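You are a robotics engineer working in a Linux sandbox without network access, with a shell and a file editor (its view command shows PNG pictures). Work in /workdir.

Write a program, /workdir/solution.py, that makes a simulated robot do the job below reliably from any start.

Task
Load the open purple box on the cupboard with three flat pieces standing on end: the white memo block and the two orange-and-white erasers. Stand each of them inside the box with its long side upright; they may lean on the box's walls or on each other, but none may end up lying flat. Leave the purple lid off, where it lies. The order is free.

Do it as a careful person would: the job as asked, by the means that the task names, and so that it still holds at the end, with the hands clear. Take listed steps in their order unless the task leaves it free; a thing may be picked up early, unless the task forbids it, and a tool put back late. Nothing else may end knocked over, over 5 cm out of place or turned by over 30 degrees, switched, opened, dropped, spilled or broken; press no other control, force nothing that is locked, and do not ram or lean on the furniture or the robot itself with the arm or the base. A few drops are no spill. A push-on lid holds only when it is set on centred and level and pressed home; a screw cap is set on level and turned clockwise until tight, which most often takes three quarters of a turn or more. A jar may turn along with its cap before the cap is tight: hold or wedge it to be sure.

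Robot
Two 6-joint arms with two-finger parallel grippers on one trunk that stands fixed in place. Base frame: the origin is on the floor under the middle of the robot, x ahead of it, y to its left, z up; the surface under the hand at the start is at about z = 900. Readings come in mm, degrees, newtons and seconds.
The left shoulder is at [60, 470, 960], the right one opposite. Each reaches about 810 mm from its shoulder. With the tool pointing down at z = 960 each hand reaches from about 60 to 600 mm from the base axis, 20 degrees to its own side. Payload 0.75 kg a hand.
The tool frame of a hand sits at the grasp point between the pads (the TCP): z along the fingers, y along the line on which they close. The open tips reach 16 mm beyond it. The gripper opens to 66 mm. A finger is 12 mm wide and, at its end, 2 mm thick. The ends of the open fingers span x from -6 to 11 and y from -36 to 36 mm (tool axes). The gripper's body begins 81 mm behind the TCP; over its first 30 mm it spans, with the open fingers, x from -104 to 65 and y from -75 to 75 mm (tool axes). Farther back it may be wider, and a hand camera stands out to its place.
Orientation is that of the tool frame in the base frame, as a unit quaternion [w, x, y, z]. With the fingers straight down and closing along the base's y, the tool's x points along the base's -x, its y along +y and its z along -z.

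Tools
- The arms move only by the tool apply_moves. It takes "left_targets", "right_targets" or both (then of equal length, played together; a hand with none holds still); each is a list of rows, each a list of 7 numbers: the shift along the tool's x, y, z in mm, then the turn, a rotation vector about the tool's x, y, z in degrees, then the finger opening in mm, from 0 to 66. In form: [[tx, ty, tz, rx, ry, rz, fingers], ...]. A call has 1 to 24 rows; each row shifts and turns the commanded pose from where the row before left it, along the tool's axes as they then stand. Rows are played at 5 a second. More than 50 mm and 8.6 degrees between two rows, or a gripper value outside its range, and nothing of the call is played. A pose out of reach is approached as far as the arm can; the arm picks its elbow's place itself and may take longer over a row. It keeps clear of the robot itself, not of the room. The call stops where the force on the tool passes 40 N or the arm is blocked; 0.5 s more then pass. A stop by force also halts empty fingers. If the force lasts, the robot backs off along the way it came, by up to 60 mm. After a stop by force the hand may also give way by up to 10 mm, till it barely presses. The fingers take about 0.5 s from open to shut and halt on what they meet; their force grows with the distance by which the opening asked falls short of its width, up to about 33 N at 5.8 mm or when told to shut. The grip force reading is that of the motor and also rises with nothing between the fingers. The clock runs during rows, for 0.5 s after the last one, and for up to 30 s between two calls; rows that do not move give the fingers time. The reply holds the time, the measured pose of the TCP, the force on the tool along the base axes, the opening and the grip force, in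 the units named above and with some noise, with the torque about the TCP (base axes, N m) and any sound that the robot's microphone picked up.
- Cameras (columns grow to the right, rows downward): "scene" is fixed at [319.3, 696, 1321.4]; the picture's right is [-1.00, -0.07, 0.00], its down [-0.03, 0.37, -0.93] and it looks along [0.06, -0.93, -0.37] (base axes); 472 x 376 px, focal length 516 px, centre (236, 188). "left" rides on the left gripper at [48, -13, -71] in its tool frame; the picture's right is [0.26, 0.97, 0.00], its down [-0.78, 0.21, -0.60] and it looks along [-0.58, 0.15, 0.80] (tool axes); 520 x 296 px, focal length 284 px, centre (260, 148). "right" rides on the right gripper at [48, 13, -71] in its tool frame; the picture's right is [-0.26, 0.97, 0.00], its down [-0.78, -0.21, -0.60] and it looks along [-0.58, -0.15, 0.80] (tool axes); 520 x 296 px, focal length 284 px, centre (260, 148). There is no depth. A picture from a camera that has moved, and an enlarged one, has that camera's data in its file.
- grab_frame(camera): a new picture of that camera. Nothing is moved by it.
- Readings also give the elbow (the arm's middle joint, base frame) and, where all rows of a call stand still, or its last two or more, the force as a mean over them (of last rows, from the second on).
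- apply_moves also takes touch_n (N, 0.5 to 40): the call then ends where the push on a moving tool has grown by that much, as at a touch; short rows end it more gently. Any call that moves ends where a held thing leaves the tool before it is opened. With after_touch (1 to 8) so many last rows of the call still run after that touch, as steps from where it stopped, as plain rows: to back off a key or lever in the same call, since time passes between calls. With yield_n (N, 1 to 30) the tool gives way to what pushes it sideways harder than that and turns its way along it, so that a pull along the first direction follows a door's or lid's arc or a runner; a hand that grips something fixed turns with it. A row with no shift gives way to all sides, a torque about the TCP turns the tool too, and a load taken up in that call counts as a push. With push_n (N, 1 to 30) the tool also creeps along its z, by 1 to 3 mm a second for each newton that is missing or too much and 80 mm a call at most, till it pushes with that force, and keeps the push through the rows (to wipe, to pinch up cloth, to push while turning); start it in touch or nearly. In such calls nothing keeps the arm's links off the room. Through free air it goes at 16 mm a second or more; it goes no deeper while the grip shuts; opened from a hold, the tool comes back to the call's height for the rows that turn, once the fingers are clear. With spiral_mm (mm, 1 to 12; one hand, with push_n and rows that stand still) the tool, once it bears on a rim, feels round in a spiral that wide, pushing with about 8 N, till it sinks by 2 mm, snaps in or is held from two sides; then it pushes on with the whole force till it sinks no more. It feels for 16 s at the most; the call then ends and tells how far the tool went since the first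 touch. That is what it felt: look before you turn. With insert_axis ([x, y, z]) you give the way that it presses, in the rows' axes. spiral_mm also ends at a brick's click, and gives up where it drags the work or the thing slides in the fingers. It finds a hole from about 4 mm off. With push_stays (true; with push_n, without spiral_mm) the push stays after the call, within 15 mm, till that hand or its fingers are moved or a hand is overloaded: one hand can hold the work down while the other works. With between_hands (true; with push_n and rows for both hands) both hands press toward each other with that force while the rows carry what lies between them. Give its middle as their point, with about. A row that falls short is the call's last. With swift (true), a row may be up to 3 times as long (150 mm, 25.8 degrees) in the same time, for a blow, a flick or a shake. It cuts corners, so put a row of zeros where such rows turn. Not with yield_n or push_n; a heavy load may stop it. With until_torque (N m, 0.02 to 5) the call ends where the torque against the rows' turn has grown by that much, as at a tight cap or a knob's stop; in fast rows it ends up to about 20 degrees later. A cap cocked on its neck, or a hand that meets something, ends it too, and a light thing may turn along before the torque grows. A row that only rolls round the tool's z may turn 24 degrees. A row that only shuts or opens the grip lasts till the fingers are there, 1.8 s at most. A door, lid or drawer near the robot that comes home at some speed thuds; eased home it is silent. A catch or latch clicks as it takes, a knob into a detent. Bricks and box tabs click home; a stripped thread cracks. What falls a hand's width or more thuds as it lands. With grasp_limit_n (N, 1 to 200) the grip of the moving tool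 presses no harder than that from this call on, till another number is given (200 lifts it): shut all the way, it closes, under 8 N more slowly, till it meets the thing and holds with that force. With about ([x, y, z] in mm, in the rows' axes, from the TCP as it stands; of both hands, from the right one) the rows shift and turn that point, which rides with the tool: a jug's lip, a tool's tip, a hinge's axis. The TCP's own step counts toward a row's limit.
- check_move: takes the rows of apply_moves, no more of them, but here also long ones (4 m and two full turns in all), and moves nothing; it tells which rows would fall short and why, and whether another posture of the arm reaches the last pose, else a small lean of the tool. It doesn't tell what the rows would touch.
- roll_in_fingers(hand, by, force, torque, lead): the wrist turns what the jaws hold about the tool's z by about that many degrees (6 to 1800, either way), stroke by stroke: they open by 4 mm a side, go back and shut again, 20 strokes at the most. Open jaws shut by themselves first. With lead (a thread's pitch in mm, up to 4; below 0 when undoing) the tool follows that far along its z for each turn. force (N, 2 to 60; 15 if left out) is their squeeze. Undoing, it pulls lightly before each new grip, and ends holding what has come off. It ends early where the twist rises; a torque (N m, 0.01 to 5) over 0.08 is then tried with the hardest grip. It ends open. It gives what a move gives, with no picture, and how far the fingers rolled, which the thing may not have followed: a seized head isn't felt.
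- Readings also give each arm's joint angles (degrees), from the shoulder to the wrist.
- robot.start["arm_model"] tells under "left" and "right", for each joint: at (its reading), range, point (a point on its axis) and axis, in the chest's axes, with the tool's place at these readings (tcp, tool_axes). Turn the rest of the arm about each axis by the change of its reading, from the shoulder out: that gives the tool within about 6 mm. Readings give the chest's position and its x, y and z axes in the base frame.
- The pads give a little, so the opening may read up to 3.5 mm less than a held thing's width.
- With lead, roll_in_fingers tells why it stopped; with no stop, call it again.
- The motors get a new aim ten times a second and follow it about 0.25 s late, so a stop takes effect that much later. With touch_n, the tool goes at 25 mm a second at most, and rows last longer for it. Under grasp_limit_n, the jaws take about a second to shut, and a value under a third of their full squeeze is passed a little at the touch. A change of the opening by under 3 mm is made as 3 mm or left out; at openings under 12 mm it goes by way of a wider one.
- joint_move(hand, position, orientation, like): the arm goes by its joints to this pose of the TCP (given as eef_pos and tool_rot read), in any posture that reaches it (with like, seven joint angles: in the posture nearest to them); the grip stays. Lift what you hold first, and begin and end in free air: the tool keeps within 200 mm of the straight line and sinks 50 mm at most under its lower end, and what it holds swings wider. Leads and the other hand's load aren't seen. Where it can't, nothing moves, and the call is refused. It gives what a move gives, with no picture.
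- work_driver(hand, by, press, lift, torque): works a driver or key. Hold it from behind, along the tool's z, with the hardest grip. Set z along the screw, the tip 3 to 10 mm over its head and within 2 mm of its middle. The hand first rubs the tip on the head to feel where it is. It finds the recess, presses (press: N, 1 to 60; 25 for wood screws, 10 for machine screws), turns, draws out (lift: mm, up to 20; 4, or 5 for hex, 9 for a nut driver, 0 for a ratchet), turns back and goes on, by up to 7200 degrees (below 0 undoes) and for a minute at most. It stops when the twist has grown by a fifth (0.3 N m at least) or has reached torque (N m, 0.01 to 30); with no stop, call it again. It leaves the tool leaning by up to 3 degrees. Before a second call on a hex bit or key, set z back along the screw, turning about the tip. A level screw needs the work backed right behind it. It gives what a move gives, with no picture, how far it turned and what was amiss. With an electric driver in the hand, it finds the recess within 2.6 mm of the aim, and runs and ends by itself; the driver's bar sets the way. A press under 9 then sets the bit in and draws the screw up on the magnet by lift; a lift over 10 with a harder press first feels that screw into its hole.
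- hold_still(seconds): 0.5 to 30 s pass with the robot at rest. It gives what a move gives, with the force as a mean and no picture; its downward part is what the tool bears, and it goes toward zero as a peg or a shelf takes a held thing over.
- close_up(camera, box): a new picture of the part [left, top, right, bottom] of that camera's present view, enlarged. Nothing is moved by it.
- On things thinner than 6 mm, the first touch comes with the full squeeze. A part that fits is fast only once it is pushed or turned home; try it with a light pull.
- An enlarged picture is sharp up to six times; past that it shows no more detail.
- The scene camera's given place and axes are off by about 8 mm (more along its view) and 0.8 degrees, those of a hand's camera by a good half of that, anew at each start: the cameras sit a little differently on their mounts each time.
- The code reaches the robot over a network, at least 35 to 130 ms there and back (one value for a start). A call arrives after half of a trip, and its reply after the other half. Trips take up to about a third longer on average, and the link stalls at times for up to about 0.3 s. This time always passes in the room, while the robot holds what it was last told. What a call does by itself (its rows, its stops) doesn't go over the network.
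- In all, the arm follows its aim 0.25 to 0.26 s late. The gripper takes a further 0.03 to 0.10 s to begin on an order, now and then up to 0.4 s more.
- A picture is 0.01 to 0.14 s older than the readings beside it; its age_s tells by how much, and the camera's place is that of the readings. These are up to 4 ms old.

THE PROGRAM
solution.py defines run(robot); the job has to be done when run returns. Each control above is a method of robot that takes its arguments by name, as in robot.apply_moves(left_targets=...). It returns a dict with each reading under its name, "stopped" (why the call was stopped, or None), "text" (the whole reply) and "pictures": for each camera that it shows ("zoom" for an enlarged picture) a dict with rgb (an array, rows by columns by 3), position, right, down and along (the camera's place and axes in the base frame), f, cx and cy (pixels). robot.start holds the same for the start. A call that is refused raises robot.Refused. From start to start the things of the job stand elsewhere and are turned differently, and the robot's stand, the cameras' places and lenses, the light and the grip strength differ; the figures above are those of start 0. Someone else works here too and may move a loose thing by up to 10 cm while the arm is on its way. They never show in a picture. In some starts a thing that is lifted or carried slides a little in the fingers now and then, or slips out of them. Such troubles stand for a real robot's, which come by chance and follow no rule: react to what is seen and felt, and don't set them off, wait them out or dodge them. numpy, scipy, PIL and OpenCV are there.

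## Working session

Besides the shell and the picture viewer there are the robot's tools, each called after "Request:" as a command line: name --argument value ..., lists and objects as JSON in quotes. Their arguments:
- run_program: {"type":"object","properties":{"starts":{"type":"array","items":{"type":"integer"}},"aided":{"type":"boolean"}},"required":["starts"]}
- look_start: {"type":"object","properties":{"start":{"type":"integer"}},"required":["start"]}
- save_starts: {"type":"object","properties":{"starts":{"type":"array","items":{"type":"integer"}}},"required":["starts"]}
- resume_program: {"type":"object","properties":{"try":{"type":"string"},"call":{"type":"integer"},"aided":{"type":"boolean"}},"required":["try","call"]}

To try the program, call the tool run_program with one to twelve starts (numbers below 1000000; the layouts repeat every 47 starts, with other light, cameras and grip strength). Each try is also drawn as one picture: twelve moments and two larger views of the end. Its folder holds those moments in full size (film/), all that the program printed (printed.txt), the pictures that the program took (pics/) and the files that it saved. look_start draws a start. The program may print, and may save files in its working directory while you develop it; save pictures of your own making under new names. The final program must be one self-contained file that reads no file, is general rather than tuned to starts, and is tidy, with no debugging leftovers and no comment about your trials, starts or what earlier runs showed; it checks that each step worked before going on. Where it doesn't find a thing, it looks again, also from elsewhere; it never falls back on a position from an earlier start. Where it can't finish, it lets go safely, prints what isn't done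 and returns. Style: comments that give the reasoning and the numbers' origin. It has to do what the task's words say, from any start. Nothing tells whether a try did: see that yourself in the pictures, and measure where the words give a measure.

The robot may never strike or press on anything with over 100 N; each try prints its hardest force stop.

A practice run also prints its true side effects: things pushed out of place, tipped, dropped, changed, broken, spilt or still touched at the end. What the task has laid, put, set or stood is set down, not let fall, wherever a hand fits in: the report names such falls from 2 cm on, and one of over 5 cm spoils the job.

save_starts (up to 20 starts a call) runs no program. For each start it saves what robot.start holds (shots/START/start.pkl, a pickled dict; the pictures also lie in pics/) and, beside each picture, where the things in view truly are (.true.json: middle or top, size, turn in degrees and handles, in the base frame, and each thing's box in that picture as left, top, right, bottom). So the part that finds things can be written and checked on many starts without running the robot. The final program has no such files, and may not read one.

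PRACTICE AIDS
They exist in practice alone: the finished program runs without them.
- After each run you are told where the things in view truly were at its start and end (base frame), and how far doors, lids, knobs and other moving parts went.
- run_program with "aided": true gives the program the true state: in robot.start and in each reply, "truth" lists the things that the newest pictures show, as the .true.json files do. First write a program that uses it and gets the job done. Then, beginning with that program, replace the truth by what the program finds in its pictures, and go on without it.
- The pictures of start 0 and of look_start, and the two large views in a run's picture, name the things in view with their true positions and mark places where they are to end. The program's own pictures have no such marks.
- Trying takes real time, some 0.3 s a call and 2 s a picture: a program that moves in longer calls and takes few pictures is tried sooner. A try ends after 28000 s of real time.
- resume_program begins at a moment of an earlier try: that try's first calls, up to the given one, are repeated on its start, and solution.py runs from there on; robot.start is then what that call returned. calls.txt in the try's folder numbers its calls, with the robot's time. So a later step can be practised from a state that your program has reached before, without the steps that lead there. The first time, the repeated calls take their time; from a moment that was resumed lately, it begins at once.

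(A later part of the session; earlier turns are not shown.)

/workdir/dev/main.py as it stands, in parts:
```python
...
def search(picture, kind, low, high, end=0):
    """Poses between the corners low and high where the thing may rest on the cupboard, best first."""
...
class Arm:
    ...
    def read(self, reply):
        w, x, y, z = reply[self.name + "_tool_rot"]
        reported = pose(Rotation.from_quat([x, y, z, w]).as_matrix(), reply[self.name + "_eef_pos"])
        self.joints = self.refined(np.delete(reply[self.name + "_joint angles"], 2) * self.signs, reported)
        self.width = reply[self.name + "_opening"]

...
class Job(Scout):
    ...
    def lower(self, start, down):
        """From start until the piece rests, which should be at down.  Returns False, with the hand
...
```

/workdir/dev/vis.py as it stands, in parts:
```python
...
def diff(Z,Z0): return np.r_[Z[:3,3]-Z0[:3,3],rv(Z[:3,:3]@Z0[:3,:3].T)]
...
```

```bash
cd /workdir; awk -F'[][ ]' '$2>=270 && $2<=330' runs/043_start260/log.txt | cut -c1-190; grep -h lowered runs/04[1-3]*/log.txt | wc -l; grep -h BLOCKED runs/04[0-3]*/log.txt
```

```text
[270 311]   move right [ 428.    39.8 1060. ] err [-0.3 -0.   0.7  0.1 -0.1  0.1] q [53. 34. 46.  4. 63. -7.] F [-15.7, -20.0, -8.9]
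[270 311] LAY [327.9  25.6 919.8]
[270 311] hoist [[326.0, 22.0, 957.0], [446.0, 42.0, 957.0], [446.0, 42.0, 1037.0]] 0.0s
[271 312]   swing right [ 445.3   41.8 1037.8] q [52. 37. 46.  6. 61. -9.] dq [ 0.  -0.2  0.3  0.1 -0.3 -0.4]
[273 312]  hold#104 True 0.90/0.65 [ 0.   0.1 -0.  -0.2 -0.  -0.1] at [ 457.4   63.7 1023.2] yaw 60.8 tilt 0.7 w 21.0 
[274 314]   move right [445.5  41.6 958.4] err [-0.7 -1.9 -4.6 -0.3  0.5  0.2] q [ 52.  37.  61.   7.  46. -11.] F [0.7, 2.7, 5.8]
[275 316]   move right [325.5  21.6 958.4] err [ 1.2  3.5  1.2  0.3  0.2 -0.4] q [63. 21. 88. -2. 35.  5.] F [9.4, 16.6, -0.7]
[276 318]   move right [325.5  21.6 938.4] err [-2.3 -1.8 -3.4 -0.4  0.4 -0.1] q [63. 22. 91. -3. 31.  5.] F [-0.8, 2.2, 5.3]
[277 319]   move right [326.6  23.3 930.8] err [ 2.1  3.8  4.2  0.7 -0.2 -0.1] q [62. 23. 90. -3. 30.  5.] F [-4.7, -9.5, 2.8]
[278 320]   move right [325.2  20.7 935.8] err [ 0.7 -0.5  2.8  0.2  0.  -0.2] q [62. 21. 91. -3. 31.  5.] F [8.0, 16.0, -4.4]
[279 321]   move right [326.6  23.3 930.8] err [ 2.6  3.1  3.7  0.6 -0.6  0. ] q [62. 23. 90. -3. 30.  5.] F [-8.1, -13.3, -0.2]
[280 322]   move right [325.2  20.7 935.8] err [ 0.6  0.1 -0.6 -0.   0.  -0.1] q [62. 22. 91. -3. 31.  5.] F [8.3, 15.7, -3.6]
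[281 324]   move right [326.6  23.3 930.8] err [ 0.2  1.  -0.7  0.1 -0.  -0. ] q [63. 23. 91. -3. 30.  5.] F [-7.0, -13.8, 0.0]
[281 324]   settle right [ 0.2  1.  -0.7  0.1 -0.  -0. ]
[282 325]   move right [327.9  25.6 924.1] err [-1.   0.3  2.1  0.1  0.   0.2] q [63. 23. 91. -3. 30.  5.] F [-4.0, -6.4, 2.9]
[283 326]   move right [327.9  25.6 920.2] err [-0.3 -1.1  1.3  0.2 -0.2  0.2] q [62. 24. 91. -3. 28.  5.] F [-0.2, 3.4, 6.6]
[284 328]   move right [327.9  25.6 915.5] err [ 0.5  0.4  5.9  0.4 -0.3  0. ] q [62. 24. 91. -3. 28.  5.] F [-3.6, -9.3, 5.3]
[284 328] lowered [ 0.5  0.4  0.6  0.4 -0.3  0. ]
[284 328] let go [340.6  48.  906.9] yaw 60.4 tilt 0.4 q [91. 28.]
[285 330]   grip right 38.0 37.8 0.0
[286 331]   move right [325.5  21.6 938.4] err [-0.4 -0.8  0.1 -0.2 -0.1 -0.2] q [63. 22. 91. -3. 31.  6.] F [0.4, 0.5, -8.5]
[287 334]   move right [ 325.1   20.8 1060. ] err [ 0.8 -0.8  0.5 -0.  -0.1 -0.3] q [63. 17. 74. -2. 53.  4.] F [0.5, 0.3, -7.3]
[288 335]   grip right 66.0 65.8 0.1
[290 337]   jump right [306.9 -10.6 985.9] q [63. 12. 95. -3. 36.  5.] dq [ 0.  -0.1  0.3 -0.3 -0.   0.1]
[292 337]  seen#106 right eraser 0.92/1.00 spot 6 dc 2.7 [341.3  48.8 906.6] yaw 59.4 tilt 0.1 d [0.6 0.9 0.8]
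[293 339]   move right [ 306.9  -10.8 1060. ] err [ 0.2 -0.1  0.3  0.2 -0.1  0. ] q [63.  9. 85. -2. 49.  4.] F [1.2, 1.2, -8.1]
[293 339] PICK eraser right 1 35 cost 4.3
[295 351]   jump right [306.3  -9.9 988.5] q [63. 12. 95. -3. 37.  5.] dq [ 0.  -0.3  0.4  0.  -0.2 -0.2]
[296 352]   grip right 38.0 37.4 0.1
[298 352]  seen#108 right eraser 0.93/1.00 spot 6 dc 3.6 [341.4  48.8 906.7] yaw 59.4 tilt 0.2 d [0.1 0.  0.1]
[299 355]   move right [325.3  21.8 938.2] err [ 0.3 -0.4  1.7  0.1  0.1 -0.3] q [63. 22. 90. -3. 32.  6.] F [-7.5, -12.4, -0.3]
[299 355]   settle right [ 0.3 -0.4  1.7  0.1  0.1 -0.3]
[301 355]  seen#110 right eraser 0.95/1.00 spot 6 dc 1.8 [341.7  48.6 906.3] yaw 59.2 tilt 0.2 d [ 0.3 -0.3 -0.4]
[302 357]   move right [327.9  25.5 920.1] err [ 0.5 -0.7 -0.3 -0.  -0.2  0. ] q [62. 24. 91. -3. 29.  6.] F [0.5, 1.2, 5.8]
[302 357]   settle right [ 0.5 -0.7 -0.3 -0.  -0.2  0. ]
[304 357]  seen#112 right eraser 0.79/1.00 spot 6 dc 2.7 [342.2  49.9 905.8] yaw 59.3 tilt 0.4 d [ 0.5  1.3 -0.5]
[305 359]   grip right 0 21.0 25.8
[307 359]  hold#114 True 0.92/0.63 [ 0.6  0.4 -0.3 -1.7  0.5  0.5] at [342.4  49.  905.7] yaw 59.9 tilt 1.3 w 21.0 
[308 360]   move right [326.1  22.8 937.2] err [-1.   0.1 -2.4 -0.3  0.1  0.3] q [63. 22. 90. -3. 31.  6.] F [0.1, 1.6, -9.3]
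[308 360] hoist [[326.0, 23.0, 957.0], [426.0, 43.0, 957.0], [426.0, 43.0, 1037.0]] 0.0s
[309 362]   move right [326.1  22.8 957.2] err [-0.5  0.8  0.5  0.1  0.2 -0. ] q [63. 21. 88. -2. 35.  5.] F [0.1, 1.5, -9.3]
[310 364]   move right [426.1  42.8 957.2] err [-0.5 -0.7 -0.   0.1  0.2 -0.1] q [54. 35. 65.  5. 44. -8.] F [-12.9, -17.0, -1.9]
[311 366]   move right [ 426.1   42.8 1037.2] err [ 0.8 -0.6 -0.9 -0.1 -0.   0. ] q [54. 34. 51.  4. 58. -6.] F [-14.5, -18.8, -7.6]
[313 366]  hold#116 True 0.98/0.62 [ 0.9  0.3 -1.3  0.4  0.6 -0.6] at [ 439.7   65.3 1023.7] yaw 60.1 tilt 1.1 w 21.0 
[313 366] TROUBLE in put there is no way into the box with the eraser as it is held
[313 366] RECOVER 
[315 371]   move right [ 427.5   42.4 1060. ] err [-0.2 -0.6 -0.4 -0.  -0.  -0. ] q [54. 35. 45.  4. 64. -6.] F [-15.0, -19.4, -10.5]
[315 371] LAY [328.4  26.7 919.6]
[315 371] hoist [[326.0, 23.0, 957.0], [426.0, 43.0, 957.0], [426.0, 43.0, 1037.0]] 0.0s
[316 372]   swing right [ 426.4   41.6 1037.4] q [54. 34. 51.  4. 59. -6.] dq [-0.1 -0.1 -0.  -0.1  0.3 -0. ]
[318 372]  hold#118 True 0.99/0.62 [-0.1 -0.   0.1 -0.  -0.1  0.1] at [ 439.3   64.7 1024.8] yaw 60.0 tilt 1.1 w 21.0 
[319 374]   move right [426.1  42.8 957.2] err [-0.9  0.2 -0.4 -0.2  0.2 -0.1] q [54. 35. 65.  5. 44. -7.] F [3.1, 2.5, 5.2]
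[320 376]   move right [326.1  22.8 957.2] err [ 1.   1.2  0.2  0.3 -0.1 -0.1] q [63. 21. 88. -3. 34.  6.] F [9.1, 15.6, -0.6]
[321 377]   move right [326.1  22.8 937.2] err [ 0.   0.1 -2.2 -0.4  0.1  0.2] q [63. 22. 90. -3. 32.  6.] F [0.8, 1.8, 5.1]
[322 378]   move right [327.1  24.5 929.6] err [ 0.1 -0.4 -0.2 -0.1 -0.2  0.1] q [63. 23. 90. -3. 30.  6.] F [2.0, 1.6, 6.0]
[322 378]   settle right [ 0.1 -0.4 -0.2 -0.1 -0.2  0.1]
[323 380]   move right [328.4  26.7 923.4] err [ 0.9  2.2  5.1  0.5 -0.4  0.1] q [63. 24. 90. -3. 30.  6.] F [-6.2, -13.3, 0.3]
[325 380]  hold#120 True 0.91/0.62 [-0.7 -0.2  1.   0.9 -0.5 -0.6] at [343.   53.1 915.8] yaw 60.1 tilt 0.5 w 21.0 
[326 381]   move right [326.1  22.8 937.2] err [-0.5 -1.3 -0.9 -0.2 -0.  -0. ] q [63. 22. 91. -3. 31.  6.] F [8.7, 13.7, -4.5]
[326 381] BLOCKED [-2.8 -5.3 16.7 -0.2 -0.  -0. ]
[326 381] TROUBLE in lay something is under the eraser
[326 381] RECOVER 
[328 385]   move right [ 325.4   21.1 1060. ] err [ 0.7  0.8  3.2  0.5  0.1 -0.5] q [63. 17. 74. -2. 53.  5.] F [1.4, 1.6, -7.5]
[328 385] LAY [368.5  26.8 919.7]
[328 385] hoist [[366.0, 23.0, 957.0], [426.0, 43.0, 957.0], [426.0, 43.0, 1037.0]] 0.0s
[329 387]   swing right [ 423.7   42.9 1037.9] q [54. 34. 51.  4. 59. -6.] dq [ 0.3 -0.4  0.5 -0.3 -0.1 -0. ]
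102
[418 470] BLOCKED [-11.8   1.1  67.2   0.    0.2   0.1]
[443 504] BLOCKED [-6.2  9.4 66.8 -0.1 -0.3  0.3]
[466 537] BLOCKED [-11.    2.2  70.1  -0.3  -0.1   0. ]
[562 655] BLOCKED [-11.3   6.7  66.1   0.   -0.    0. ]
[583 677] BLOCKED [-11.2  -1.7  68.9  -0.    0.2   0.3]
[604 698] BLOCKED [-11.2  -0.6  70.   -0.3  -0.3  -0.2]
[542 599] BLOCKED [-6.5 12.4 66.   0.3  0.2  0.1]
[620 700] BLOCKED [-10.4   6.   68.3   0.2  -0.3  -0.1]
[641 719] BLOCKED [-12.3   0.5  67.4   0.    0.1  -0.1]
[668 755] BLOCKED [-12.8   6.9  67.1   0.2   0.4  -0.1]
[232 275] BLOCKED [-9.   6.6 65.5 -0.3  0.1  0.2]
[326 381] BLOCKED [-2.8 -5.3 16.7 -0.2 -0.  -0. ]
```

```bash
cd /workdir; python3 - <<'E'
import glob,re,numpy as np
num=lambda s:[float(x) for x in s.split()]
rows=[]
for f in sorted(glob.glob('runs/04[0-3]*/log.txt')):
    L=open(f).read().split('\n')
    for i,l in enumerate(L):
        if '] lowered' in l:
            z=[];F=[];j=i-1
            while 'settle' not in L[j].lower():
                mm=re.search(r'move \w+ \[(.*?)\] err \[(.*?)\].*F \[(.*)\]',L[j])
                if mm: z.append(num(mm[1])[2]+num(mm[2])[2]); F.append(float(mm[3].split(',')[2]))
                j-=1
            mm=re.search(r'move \w+ \[(.*?)\] err \[(.*?)\]',L[j-1]); z.append(num(mm[1])[2]+num(mm[2])[2])
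            d=num(re.search(r'lowered \[(.*)\]',l)[1])[2]
            rows.append((d,f.split('/')[1],l.split(']')[0],np.round(-np.diff(z[::-1]),1),F[::-1],'put' if 'tilt 8' in L[i+1] or 'tilt 9' in L[i+1] else 'lay'))
rows.sort(key=lambda r:-r[0])
for r in rows[:22]+rows[-6:]: print(*r)
print(len(rows))
E
```

```text
8.0 042_start242 [223 281 [0.6] [1.4] put
4.6 042_start235 [349 410 [5.6 1.5] [-1.7, -1.4] put
4.6 043_start251 [241 318 [2.7 0.1] [7.0, 5.7] put
4.2 042_start245 [327 432 [3.5 0.6] [4.8, 12.1] put
4.1 041_start165 [286 338 [1.3] [5.5] put
3.9 043_start257 [244 310 [5.5 0.3] [4.6, 7.7] put
3.4 040_start141 [184 215 [4.3 0.2] [9.5, 11.7] lay
2.7 043_start260 [472 569 [4.3 0.2] [9.8, 10.6] put
2.5 042_start235 [181 206 [7.6 1.3] [2.3, 9.6] put
2.5 042_start238 [182 202 [2.5 2.7 0.2] [-2.0, 11.1, 8.2] put
2.4 041_start141 [809 1010 [6.3 0.5] [6.7, 9.8] put
2.2 043_start258 [171 200 [ 5.3  3.5 -0. ] [0.5, 10.7, 7.0] put
2.2 043_start261 [237 284 [7.1 1. ] [5.3, 3.9] put
2.1 040_start151 [218 256 [6.9 1.8 0.1] [6.2, 7.4, 9.6] lay
1.6 040_start165 [192 233 [8.  0.5] [3.8, 7.8] lay
1.6 043_start253 [185 191 [3.8 2.5 4.  1. ] [-3.5, 4.3, 3.8, 1.2] put
1.5 041_start141 [413 520 [6.5 0.1] [7.8, 10.6] put
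1.4 040_start151 [360 408 [7.2 1.4] [5.2, 8.7] put
1.4 043_start259 [171 197 [6.4 0.5] [7.3, 8.8] put
1.1 041_start147 [395 475 [6.5 0.4] [6.1, 10.0] put
1.1 042_start247 [210 218 [4.9 0.2] [7.0, 7.9] put
1.1 042_start248 [182 214 [6.1 0.1] [4.4, 9.7] put
-1.6 043_start258 [316 378 [ 7.1  5.1 -0. ] [3.5, 10.1, 16.9] lay
-4.5 043_start253 [258 286 [5.  3.6 2.2 4.4] [1.0, 8.5, 8.1, 6.9] lay
-4.5 043_start254 [331 392 [7.2 5.3 0.2] [6.0, 8.5, 9.2] put
-5.7 041_start165 [450 532 [6.2 3.5 2.3 3.4] [5.8, 7.8, 9.3, 8.7] lay
-8.7 040_start151 [482 561 [5.  5.7 4.9 1.7] [0.4, 6.6, 3.8, 9.1] lay
-17.9 040_start168 [681 774 [5.5 7.4 8.1 4.2] [1.8, 0.1, 5.4, 11.9] lay
116
```

```bash
cd /workdir; ls; ls runs | tail -5; wc -l src/*.py; cat build.sh; cat dev/wrapper.py
```

```text
build.sh
chk.py
dev
fallback_024.py
lg.sh
mont.py
pics
runs
shots
solution.py
src
src_v1
src_v2
src_v3
src_v4
src_v5
src_v6
start0
summ.py
tile.py
043_start258
043_start259
043_start260
043_start261
043_start262
  105 src/a_head.py
   76 src/b_shapes.py
  351 src/c_vision.py
  270 src/d_arm.py
   83 src/e_world.py
  335 src/f_plan.py
  287 src/g_scout.py
  445 src/h_job.py
 1952 total
#!/bin/sh
cd /workdir && cat src/[a-z]_*.py > dev/main.py
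import sys; sys.path.insert(0,'/workdir/dev')
from wrap import run
```

```bash
cd /workdir; cat src/h_job.py
```

```text
# ----------------------------------------------------------------------------------- handling

GRIP = 28       # N; firm, since the pieces are pinched far from their middle
DETOUR = 3      # the cost of handling a piece twice: as much as an elbow that is 24 degrees too straight
PINCH = np.array([4, 0, 12])      # the middle of the pinched patch, in the tool frame


class Job(Scout):

    def look_again(self, arm, piece):
        """From close by; a piece that is gone from there is forgotten, so that it is searched for."""
        before = piece.pose
        if not self.look(arm, piece, shown=.3):
            self.pieces.remove(piece)
            raise Trouble(f"the {piece.kind.name} is no longer where it was")
        if np.linalg.norm((piece.pose - before)[:2, 3]) > 15:
            raise Trouble(f"the {piece.kind.name} is not quite where it was")

    def is_held(self):
        return abs(self.load.arm.width - self.load.piece.kind.size[1]) < 4

    def check_hold(self):
        """Feels that the piece is still there, and measures how it sits in the fingers.
        Returns whether the picture showed that clearly."""
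        arm, piece, hold, _ = self.load
        kind = piece.kind
        if not self.is_held():
            raise Trouble(f"the {kind.name} is not in the fingers")
        # Between the pads it can slide along x and z, and turn about y.
        axes = both_blocks(arm.mount[:3, :3].T)
        spread = axes @ np.diag([4, 1, 4, 1, 6, 1]) ** 2 @ axes.T
        whole = self.view(arm, piece)
        close = self.enlarged(arm, piece, whole, inverse(arm.mount) @ hold)
        best, before = .68, inverse(arm.mount) @ hold
        for angle, slack in [(0, 1), (0, 4), (0, 10), (12, 6), (-12, 6), (25, 6), (-25, 6)]:
            guess = inverse(arm.mount) @ pose(rot_y(angle), PINCH - rot_y(angle) @ PINCH) @ hold
            rough = fit_thing(whole, kind, guess, spread, slack)
            fit = rough and fit_thing(close, kind, rough.seen, spread, min(slack, 2))
            if convincing(fit, best, .4):
                # A large slide is the less likely reading of a picture, so it has to fit all the better.
                worth = fit.match - np.abs(difference(fit.seen, before)).max() / 100
                if worth > best:
                    best, self.load = worth, self.load._replace(hold=arm.mount @ fit.seen)
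            if best > .88:
                break
        return self.load.hold is not hold

    def hoist(self, plan):
        """Tool poses that take the held piece from just over its place up to carrying height.
        It is kept low until it is away from the cupboard's edges, in case it slips."""
        arm, piece, hold, _ = self.load
        start = arm.within_reach(shifted(plan.over, (0, 0, 20)), 12)

        def room(way):
            return clearance(way, piece.kind.size[1], self.things(), (piece.kind, hold))

        for shift in [] if start is None else self.chart.refuges((start @ hold)[:3, 3]):
            low, high = shifted(start, shift), shifted(start, shift + (0, 0, 80))
            near, far = way_through(plan.over, start, low), way_through(shifted(start, shift / 2), low, high)
            if (all(arm.solve(tool, 10) is not None for tool in near + far)
                    and arm.solve(high, 25) is not None and room(near) > 3 and room(far) > 15):
                return [start, low, high]
        return [plan.lifted]

    def pick(self, piece, plan):
        """Takes the piece up, aiming afresh from each picture on the way to it."""
        arm, kind = plan.arm, piece.kind

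        def aimed_afresh():
            fresh = plan_pick(arm, kind, piece.pose, plan.end, plan.tilt, self.things(piece), margin=0)
            if fresh is None:
                raise Trouble(f"the {kind.name} can't be taken as planned")
            return fresh

        arm.failed.append(plan.grasp)
        self.bring(arm, plan.look)
        arm.grip(open_for(kind))
        self.look_again(arm, piece)
        plan = aimed_afresh()
        arm.move(plan.over, 8)
        arm.settle(plan.over, 3, 6)
        self.look_again(arm, piece)
        plan = aimed_afresh()
        arm.move(plan.grasp, 6, free=False)
        for _ in range(2):
            if not arm.settle(plan.grasp, 2, 1.5):
                raise Trouble(f"the fingers do not get round the {kind.name}")
            self.look_again(arm, piece)
            plan = aimed_afresh()
            if np.linalg.norm((arm.tool() - plan.grasp)[:3, 3]) < 3:
                break
        arm.grip(0, grasp_limit_n=GRIP)
        # The pads centre the piece and turn it square to them.
        place = carry(inverse(arm.tool()), piece.pose[:3, 3]) * (1, 0, 1)
        hold = pose(grasp_frame(kind, plan.end, plan.tilt)[:3, :3].T, place)
        self.load, piece.spot = Load(arm, piece, hold, plan), None
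        self.check_hold()
        grasp = arm.failed.pop()
        self.chart.clear_under(piece)
        arm.move(plan.over, 8)
        for tool in self.hoist(plan):
            arm.move(tool)
        if not self.check_hold():
            arm.failed.append(grasp)
            raise Trouble(f"the {kind.name} does not sit in the fingers as it was taken")

    def foot_at(self, tool):
        """The height of the held piece's lowest point with the hand at this pose."""
        return carry(tool @ self.load.hold, self.load.piece.kind.hull)[:, 2].min()

    def lower(self, start, down):
        """From start until the piece rests, which should be at down.  Returns False, with the hand
        back at start, if something stops it short of that."""
        arm, way, ground = self.load.arm, difference(start, down), self.foot_at(down)
        # In stages, so that the hand presses but little on anything that is in its way.
        for height in np.linspace(way[2], 10, int(way[2] / 25) + 2)[1:]:
            halt = nudged(down, way * height / way[2])
            arm.move(halt, 6, free=False)
            if height > 10 and arm.tool()[2, 3] > halt[2, 3] + 10:
                break
        else:
            arm.settle(halt, 2, 8)
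            # Dropped by even a few mm, a piece on end may bounce over, so it is let go while it is
            # pressed down with some 6 N: the arm yields by 1 mm a newton.
            for _ in range(4):
                before = arm.tool()[2, 3]
                arm.move(shifted(down, (0, 0, before - down[2, 3] - 6)), 3, free=False)
                if before - arm.tool()[2, 3] < 1.5:
                    break
            # The hold is known to 5 mm in height; a piece that touches earlier must have slid.
            if self.foot_at(arm.tool()) > ground + 7:
                self.check_hold()
            if self.foot_at(arm.tool()) < ground + 8:
                return True
        arm.move(start, 8)
        return False

    def let_go(self, opening):
        arm, piece, hold, _ = self.load
        piece.pose, self.load = arm.tool() @ hold, None
        arm.grip(opening)

    def lay(self, plan):
        """Lays the held piece flat on the cupboard, going the way of a Pick backwards."""
        arm, piece = self.load[:2]
        arm.failed.append(plan.grasp)
        way = self.hoist(plan)[::-1] + [plan.over, plan.grasp]
        self.travel(arm, way[0])
        self.check_hold()
        sag = max(0, TABLE - self.foot_at(plan.grasp))
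        *way, over, down = (arm.within_reach(shifted(tool, (0, 0, sag)), 4) for tool in way[1:])
        for tool in way + [over]:
            arm.move(tool)
        if not self.lower(over, down):
            raise Trouble(f"something is under the {piece.kind.name}")
        arm.failed.pop()
        self.let_go(open_for(piece.kind))
        arm.move(over, 8)
        self.rise(arm)
        self.look_after(arm, piece, plan.look)

    def way_back(self):
        """The Pick by which the held piece was taken; if that has failed, one for bare wood near there."""
        arm, piece, _, pick = self.load
        kind, taken = piece.kind, pick.grasp @ inverse(grasp_frame(piece.kind, pick.end, pick.tilt))
        if not arm.doubt(pick.grasp):
            return pick
        for skew, distance, angle in itertools.product(range(0, 360, 45), range(40, 200, 40), range(0, 360, 45)):
            place = lying(kind, *(taken[:2, 3] + rot_z(angle)[:2, 0] * distance), bearing(taken[:, 0]) + skew)
            plan = self.chart.has_room(kind, place) and plan_pick(arm, kind, place, pick.end, pick.tilt, self.things())
            if plan and not arm.doubt(plan.grasp):
                return plan
        return pick

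    def look_after(self, arm, piece, tool):
        """Sees where a piece has got to; if it is not there, it is forgotten and searched for."""
        arm.grip(WIDE)
        self.travel(arm, arm.within_reach(tool))
        piece.pose = lying(piece.kind, *piece.pose[:2, 3], bearing(piece.pose[:, 0]))
        if not self.look(arm, piece):
            self.pieces.remove(piece)

    def draw(self, piece, plan):
        """Slides a piece along the cupboard with the fingertips."""
        arm, planned = plan.arm, piece.pose
        arm.failed.append(plan.start)
        self.bring(arm, plan.look)
        self.look_again(arm, piece)
        before = piece.pose
        look, over, start, finish, clear, place = (shifted(each, (before - planned)[:3, 3]) for each in plan[2:8])
        arm.grip(plan.opening)
        arm.move(over, 8)
        arm.settle(over, 2, 3)
        piece.pose, piece.spot = place, None
        arm.move(start, 4, free=False)
        arm.move(finish, 5, free=False)
        arm.move(arm.within_reach(clear, 8), 10)
        self.look_after(arm, piece, shifted(look, (place - before)[:3, 3]))
        if np.linalg.norm((piece.pose - before)[:2, 3]) < 8:
            raise Trouble(f"the {piece.kind.name} does not slide")

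    def vantage(self, arm, ready):
        """A pose near ready from which the camera sees the box past the fingers and their load."""
        picture, axes = self.view(arm), rot_z(bearing(ready[:, 2]))

        def worth(tool):
            shown = picture.shows(carry(inverse(tool @ arm.mount) @ self.box.pose, BOX.hull))
            return min(shown, .6) - np.linalg.norm((tool - ready)[:3, 3]) / 700

        shifts = itertools.product((0, -30, -60), (0, -45, 45, -90, 90), (0, 40))
        tools = (arm.within_reach(shifted(ready, axes @ shift)) for shift in shifts)
        return max((tool for tool in tools if tool is not None), key=worth)

    def sees_box(self, arm):
        """Close to it the hand may hide the box's outline; its colour still tells that it is there."""
        if self.look(arm, self.box, shown=.2):
            return True
        picture = self.view(arm, self.box)
        return not picture.lacks("purple", carry(inverse(picture.camera) @ self.box.pose, BOX.hull))

    def aim_into_box(self):
        """Brings the held piece over the box, until neither has shifted since the way in was planned."""
        arm, piece, _, pick = self.load
        kind = piece.kind

        def updated(plan, before):
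            """The plan for the same place in the box as it is now seen, or None if that won't do."""
            shift = (self.box.pose - before)[:3, 3]
            if np.linalg.norm(shift) > 10 or abs(wrapped(bearing(self.box.pose[:, 0]) - bearing(before[:, 0]), 90)) > 4:
                return None
            stand = plan.stand._replace(place=shifted(plan.stand.place, shift))
            return plan_put(arm, kind, self.load.hold, stand, self.things(), margin=0)

        for _ in range(5):
            plan = best_put(arm, kind, self.load.hold, stands(kind, pick.end, self.box, self.standing()), self.things())
            if plan is None:
                break
            self.travel(arm, self.vantage(arm, plan.ready))
            before, measured = self.box.pose, self.check_hold()
            if not self.look(arm, self.box, shown=.2):
                self.find_box(arm)
            plan = updated(plan, before)
            if plan is None:
                continue
            self.travel(arm, plan.ready)
            arm.move(plan.entry)
            before, measured = self.box.pose, self.check_hold() or measured
            fresh = measured and self.sees_box(arm) and updated(plan, before)
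            if fresh:
                return fresh
            arm.failed.append(plan.down)
            arm.move(plan.ready)
            if not measured:
                break
        raise Trouble(f"there is no way into the box with the {kind.name} as it is held")

    def put(self):
        """Stands the held piece in the box."""
        arm, piece = self.load[:2]
        for _ in range(3):
            plan = self.aim_into_box()
            arm.failed.append(plan.down)
            arm.move(plan.entry, 8)
            arm.settle(plan.entry, 3, 6)
            if self.lower(plan.entry, plan.down):
                break
            arm.move(plan.ready)
        else:
            raise Trouble(f"the {piece.kind.name} does not go down into the box")
        arm.failed.pop()
        self.let_go(release_for(piece.kind))
        piece.pose, piece.standing = self.on_foot(piece), True
        early = (0, 0, max(0, arm.tool()[2, 3] - plan.down[2, 3]))
        arm.move(arm.within_reach(shifted(plan.off, early), 4), 4)
        arm.move(plan.entry, 10)
        arm.move(plan.ready, 20)
        arm.grip(WIDE)
        self.look(arm, self.box, shown=.25)
        if not self.seen_standing(arm, piece):
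            self.inspect([piece])

    def box_floor(self):
        return self.box.pose[2, 3] - BOX.size[2] / 2 + BOX_FLOOR

    def on_foot(self, piece):
        """Where a piece that is let go nearly upright comes to stand on the box's floor."""
        up = piece.pose[:3, 0] * np.sign(piece.pose[2, 0])
        foot = piece.pose[:3, 3] - up * piece.kind.size[0] / 2
        height = self.box_floor() + piece.kind.size[0] / 2
        return pose(turn(np.cross(up, (0, 0, 1)) / DEG) @ piece.pose[:3, :3], (*foot[:2], height))

    def seen_standing(self, arm, piece):
        """Whether the picture shows the piece upright in the box, near where it was left."""
        kind, whole = piece.kind, self.view(arm, piece)
        guess = inverse(whole.camera) @ piece.pose
        if whole.shows(carry(guess, kind.hull)) < .25:
            return False
        close = self.view(arm, piece, whole, whole.project(carry(guess, cuboid(kind.size + 16))))
        for lean, slack in ((1.5, 2), (1.5, 5), (1.5, 10), (8, 7)):       # it may also have tipped against something
            spread = level_spread(whole, 5, 2, lean, 8)
            rough = fit_thing(whole, kind, guess, spread, slack)
            fit = rough and fit_thing(close, kind, rough.seen, spread, 2)
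            if convincing(fit, .6, .25):
                place = close.camera @ fit.seen
                if is_upright(place) and np.linalg.norm((place - piece.pose)[:3, 3]) < 15:
                    if fit.shown > .5:
                        piece.pose = shifted(place, (0, 0, self.box_floor() - carry(place, kind.hull)[:, 2].min()))
                    return True
        return False

    def seen_fallen(self, arm, piece):
        """Whether the picture shows the piece flat on the box's floor."""
        whole, middle = self.view(arm, piece), self.box.pose[:2, 3]
        for guess in search(whole, piece.kind, middle - 30, middle + 30):
            guess = shifted(guess, (0, 0, BOX_FLOOR))
            fit = fit_thing(whole, piece.kind, inverse(whole.camera) @ guess, level_spread(whole, 10, 1, 1, 10), 6)
            if lies_in(self.box, guess) and convincing(fit, .75, .6):
                piece.pose, piece.standing = whole.camera @ fit.seen, False
                return True
        return False

    def inspect(self, pieces):
        """Looks into the box from several sides until each of pieces has been seen in it.
        One that isn't is looked for elsewhere; returns those that are nowhere to be seen."""
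        unseen = list(pieces)
        for arm, aside in itertools.product(self.working(), (0, 40, -40, 20, -20)):
            # From as steeply above as the arm can reach.
            tools = (self.aimed(arm, self.box.pose[:3, 3], aside, tilt, 180) for tilt in range(35, 75, 5))
            tool = next((tool for tool in tools if tool is not None), None)
            if tool is not None and unseen:
                self.bring(arm, tool)
                if self.look(arm, self.box, shown=.25):
                    unseen = [piece for piece in unseen
                              if not (self.seen_standing(arm, piece) or self.seen_fallen(arm, piece))]
        if unseen:
            self.pieces = [piece for piece in self.pieces if piece not in unseen]
            self.sweep(self.working(), LYING, [OVERLOOKS])
            # What is not found lying anywhere is most likely hidden behind another piece.
            for piece in list(unseen):
                if self.missing(piece.kind):
                    self.pieces.append(piece)
                else:
                    unseen.remove(piece)
        return unseen

    def rise(self, arm):
        """Straight up, as far as the arm can, till the hand is clear of everything low."""
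        here = arm.tool()
        high = arm.within_reach(shifted(here, (0, 0, TABLE + 160 - here[2, 3])), 12)
        if high is not None and here[2, 3] < TABLE + 150:
            arm.move(high, 15)

    def recover(self):
        """After a trouble: what is still held is laid down, and the hands go up."""
        if self.load:
            arm, piece = self.load[:2]
            arm.rest()
            if self.is_held():
                self.rise(arm)
                self.lay(self.way_back())
            else:
                self.pieces.remove(piece)
                self.load = None
                if arm.tool()[2, 3] < TABLE + 40:       # it may be pinched askew
                    arm.grip(max(open_for(piece.kind), min(WIDE, arm.width + 8)))
        for arm in self.arms:
            self.rise(arm)
            if arm.opening < WIDE:
                arm.grip(WIDE)

    def advance(self, waiting):
        """Takes one piece a step further: into the box if an arm can do that with one grasp."""
        stale = True
        # The erasers go first, to the far side, where the memo block before them fences them in.
        for name in sorted({piece.kind.name for piece in waiting}, key=[ERASER.name, MEMO.name].index):
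            options = [Options(self.working(), piece, self.box, self.things(piece))
                       for piece in waiting if piece.kind.name == name]
            plans = [(each.direct(each.piece.pose), each.piece, 0) for each in options]
            if not any(plan and plan.cost < 2 * DETOUR for plan, _, _ in plans):
                if stale:
                    self.make_chart()
                    stale = False
                for each in options:
                    self.chart.clear_under(each.piece)
                    plans.append((each.relay(self.chart) or each.draw(self.chart), each.piece, DETOUR))
            plan, piece, _ = min(plans, key=lambda entry: entry[0].cost + entry[2] if entry[0] else np.inf)
            if isinstance(plan, Pick):
                self.pick(piece, plan)
                return self.put()
            if isinstance(plan, Relay):
                self.pick(piece, plan.pick)
                return self.lay(plan.lay)
            if isinstance(plan, Draw):
                return self.draw(piece, plan)
        self.pieces = self.standing()       # perhaps they are not quite as they were seen
        raise Trouble(f"neither arm can get at the {waiting[0].kind.name}")

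    def step(self):
        """Does the next thing that is needed.  At the end returns what there is to report."""
        if self.chart is None:
            self.get_bearings()
        complete = self.sweep(self.working(), LYING) or self.sweep(self.working(), UPENDED)
        waiting = [piece for piece in self.pieces if not piece.standing]
        for piece in waiting:
            # Only upright fingers get down between the walls, and with those the arms don't reach so far.
            if lies_in(self.box, piece.pose):
                return f"One {piece.kind.name} has fallen in the box, where the fingers can't get at it."
        if waiting:
            return self.advance(waiting)
        if not complete:
            raise Trouble("a piece is nowhere to be seen")
        unseen = self.inspect(self.pieces)
        if len(self.standing()) < 3:
            return None
        return "All three pieces were stood in the box." + "".join(
            f" The last look did not show one {piece.kind.name}." for piece in unseen)

    def do(self):
        report, troubles, upset = None, [], False
        for _ in range(60):
            try:
                if upset:
                    self.recover()
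                    upset = False
                # Give up once the same thing has gone wrong six times, or too much has.
                if report or len(troubles) > 20 or any(troubles.count(each) > 5 for each in troubles):
                    for arm in self.arms:
                        self.park(arm)
                    break
                report = self.step()
            except (Trouble, self.robot.Refused) as trouble:
                print(f"Trouble: {trouble}.")
                troubles.append(str(trouble))
                upset = True
        left = [MEMO.name, ERASER.name, ERASER.name]
        for piece in self.standing():
            left.remove(piece.kind.name)
        if report:
            print(report)
        if left:
            print(f"Not done: not standing in the box: {', '.join(left)}.")


def run(robot):
    Job(robot).do()
```

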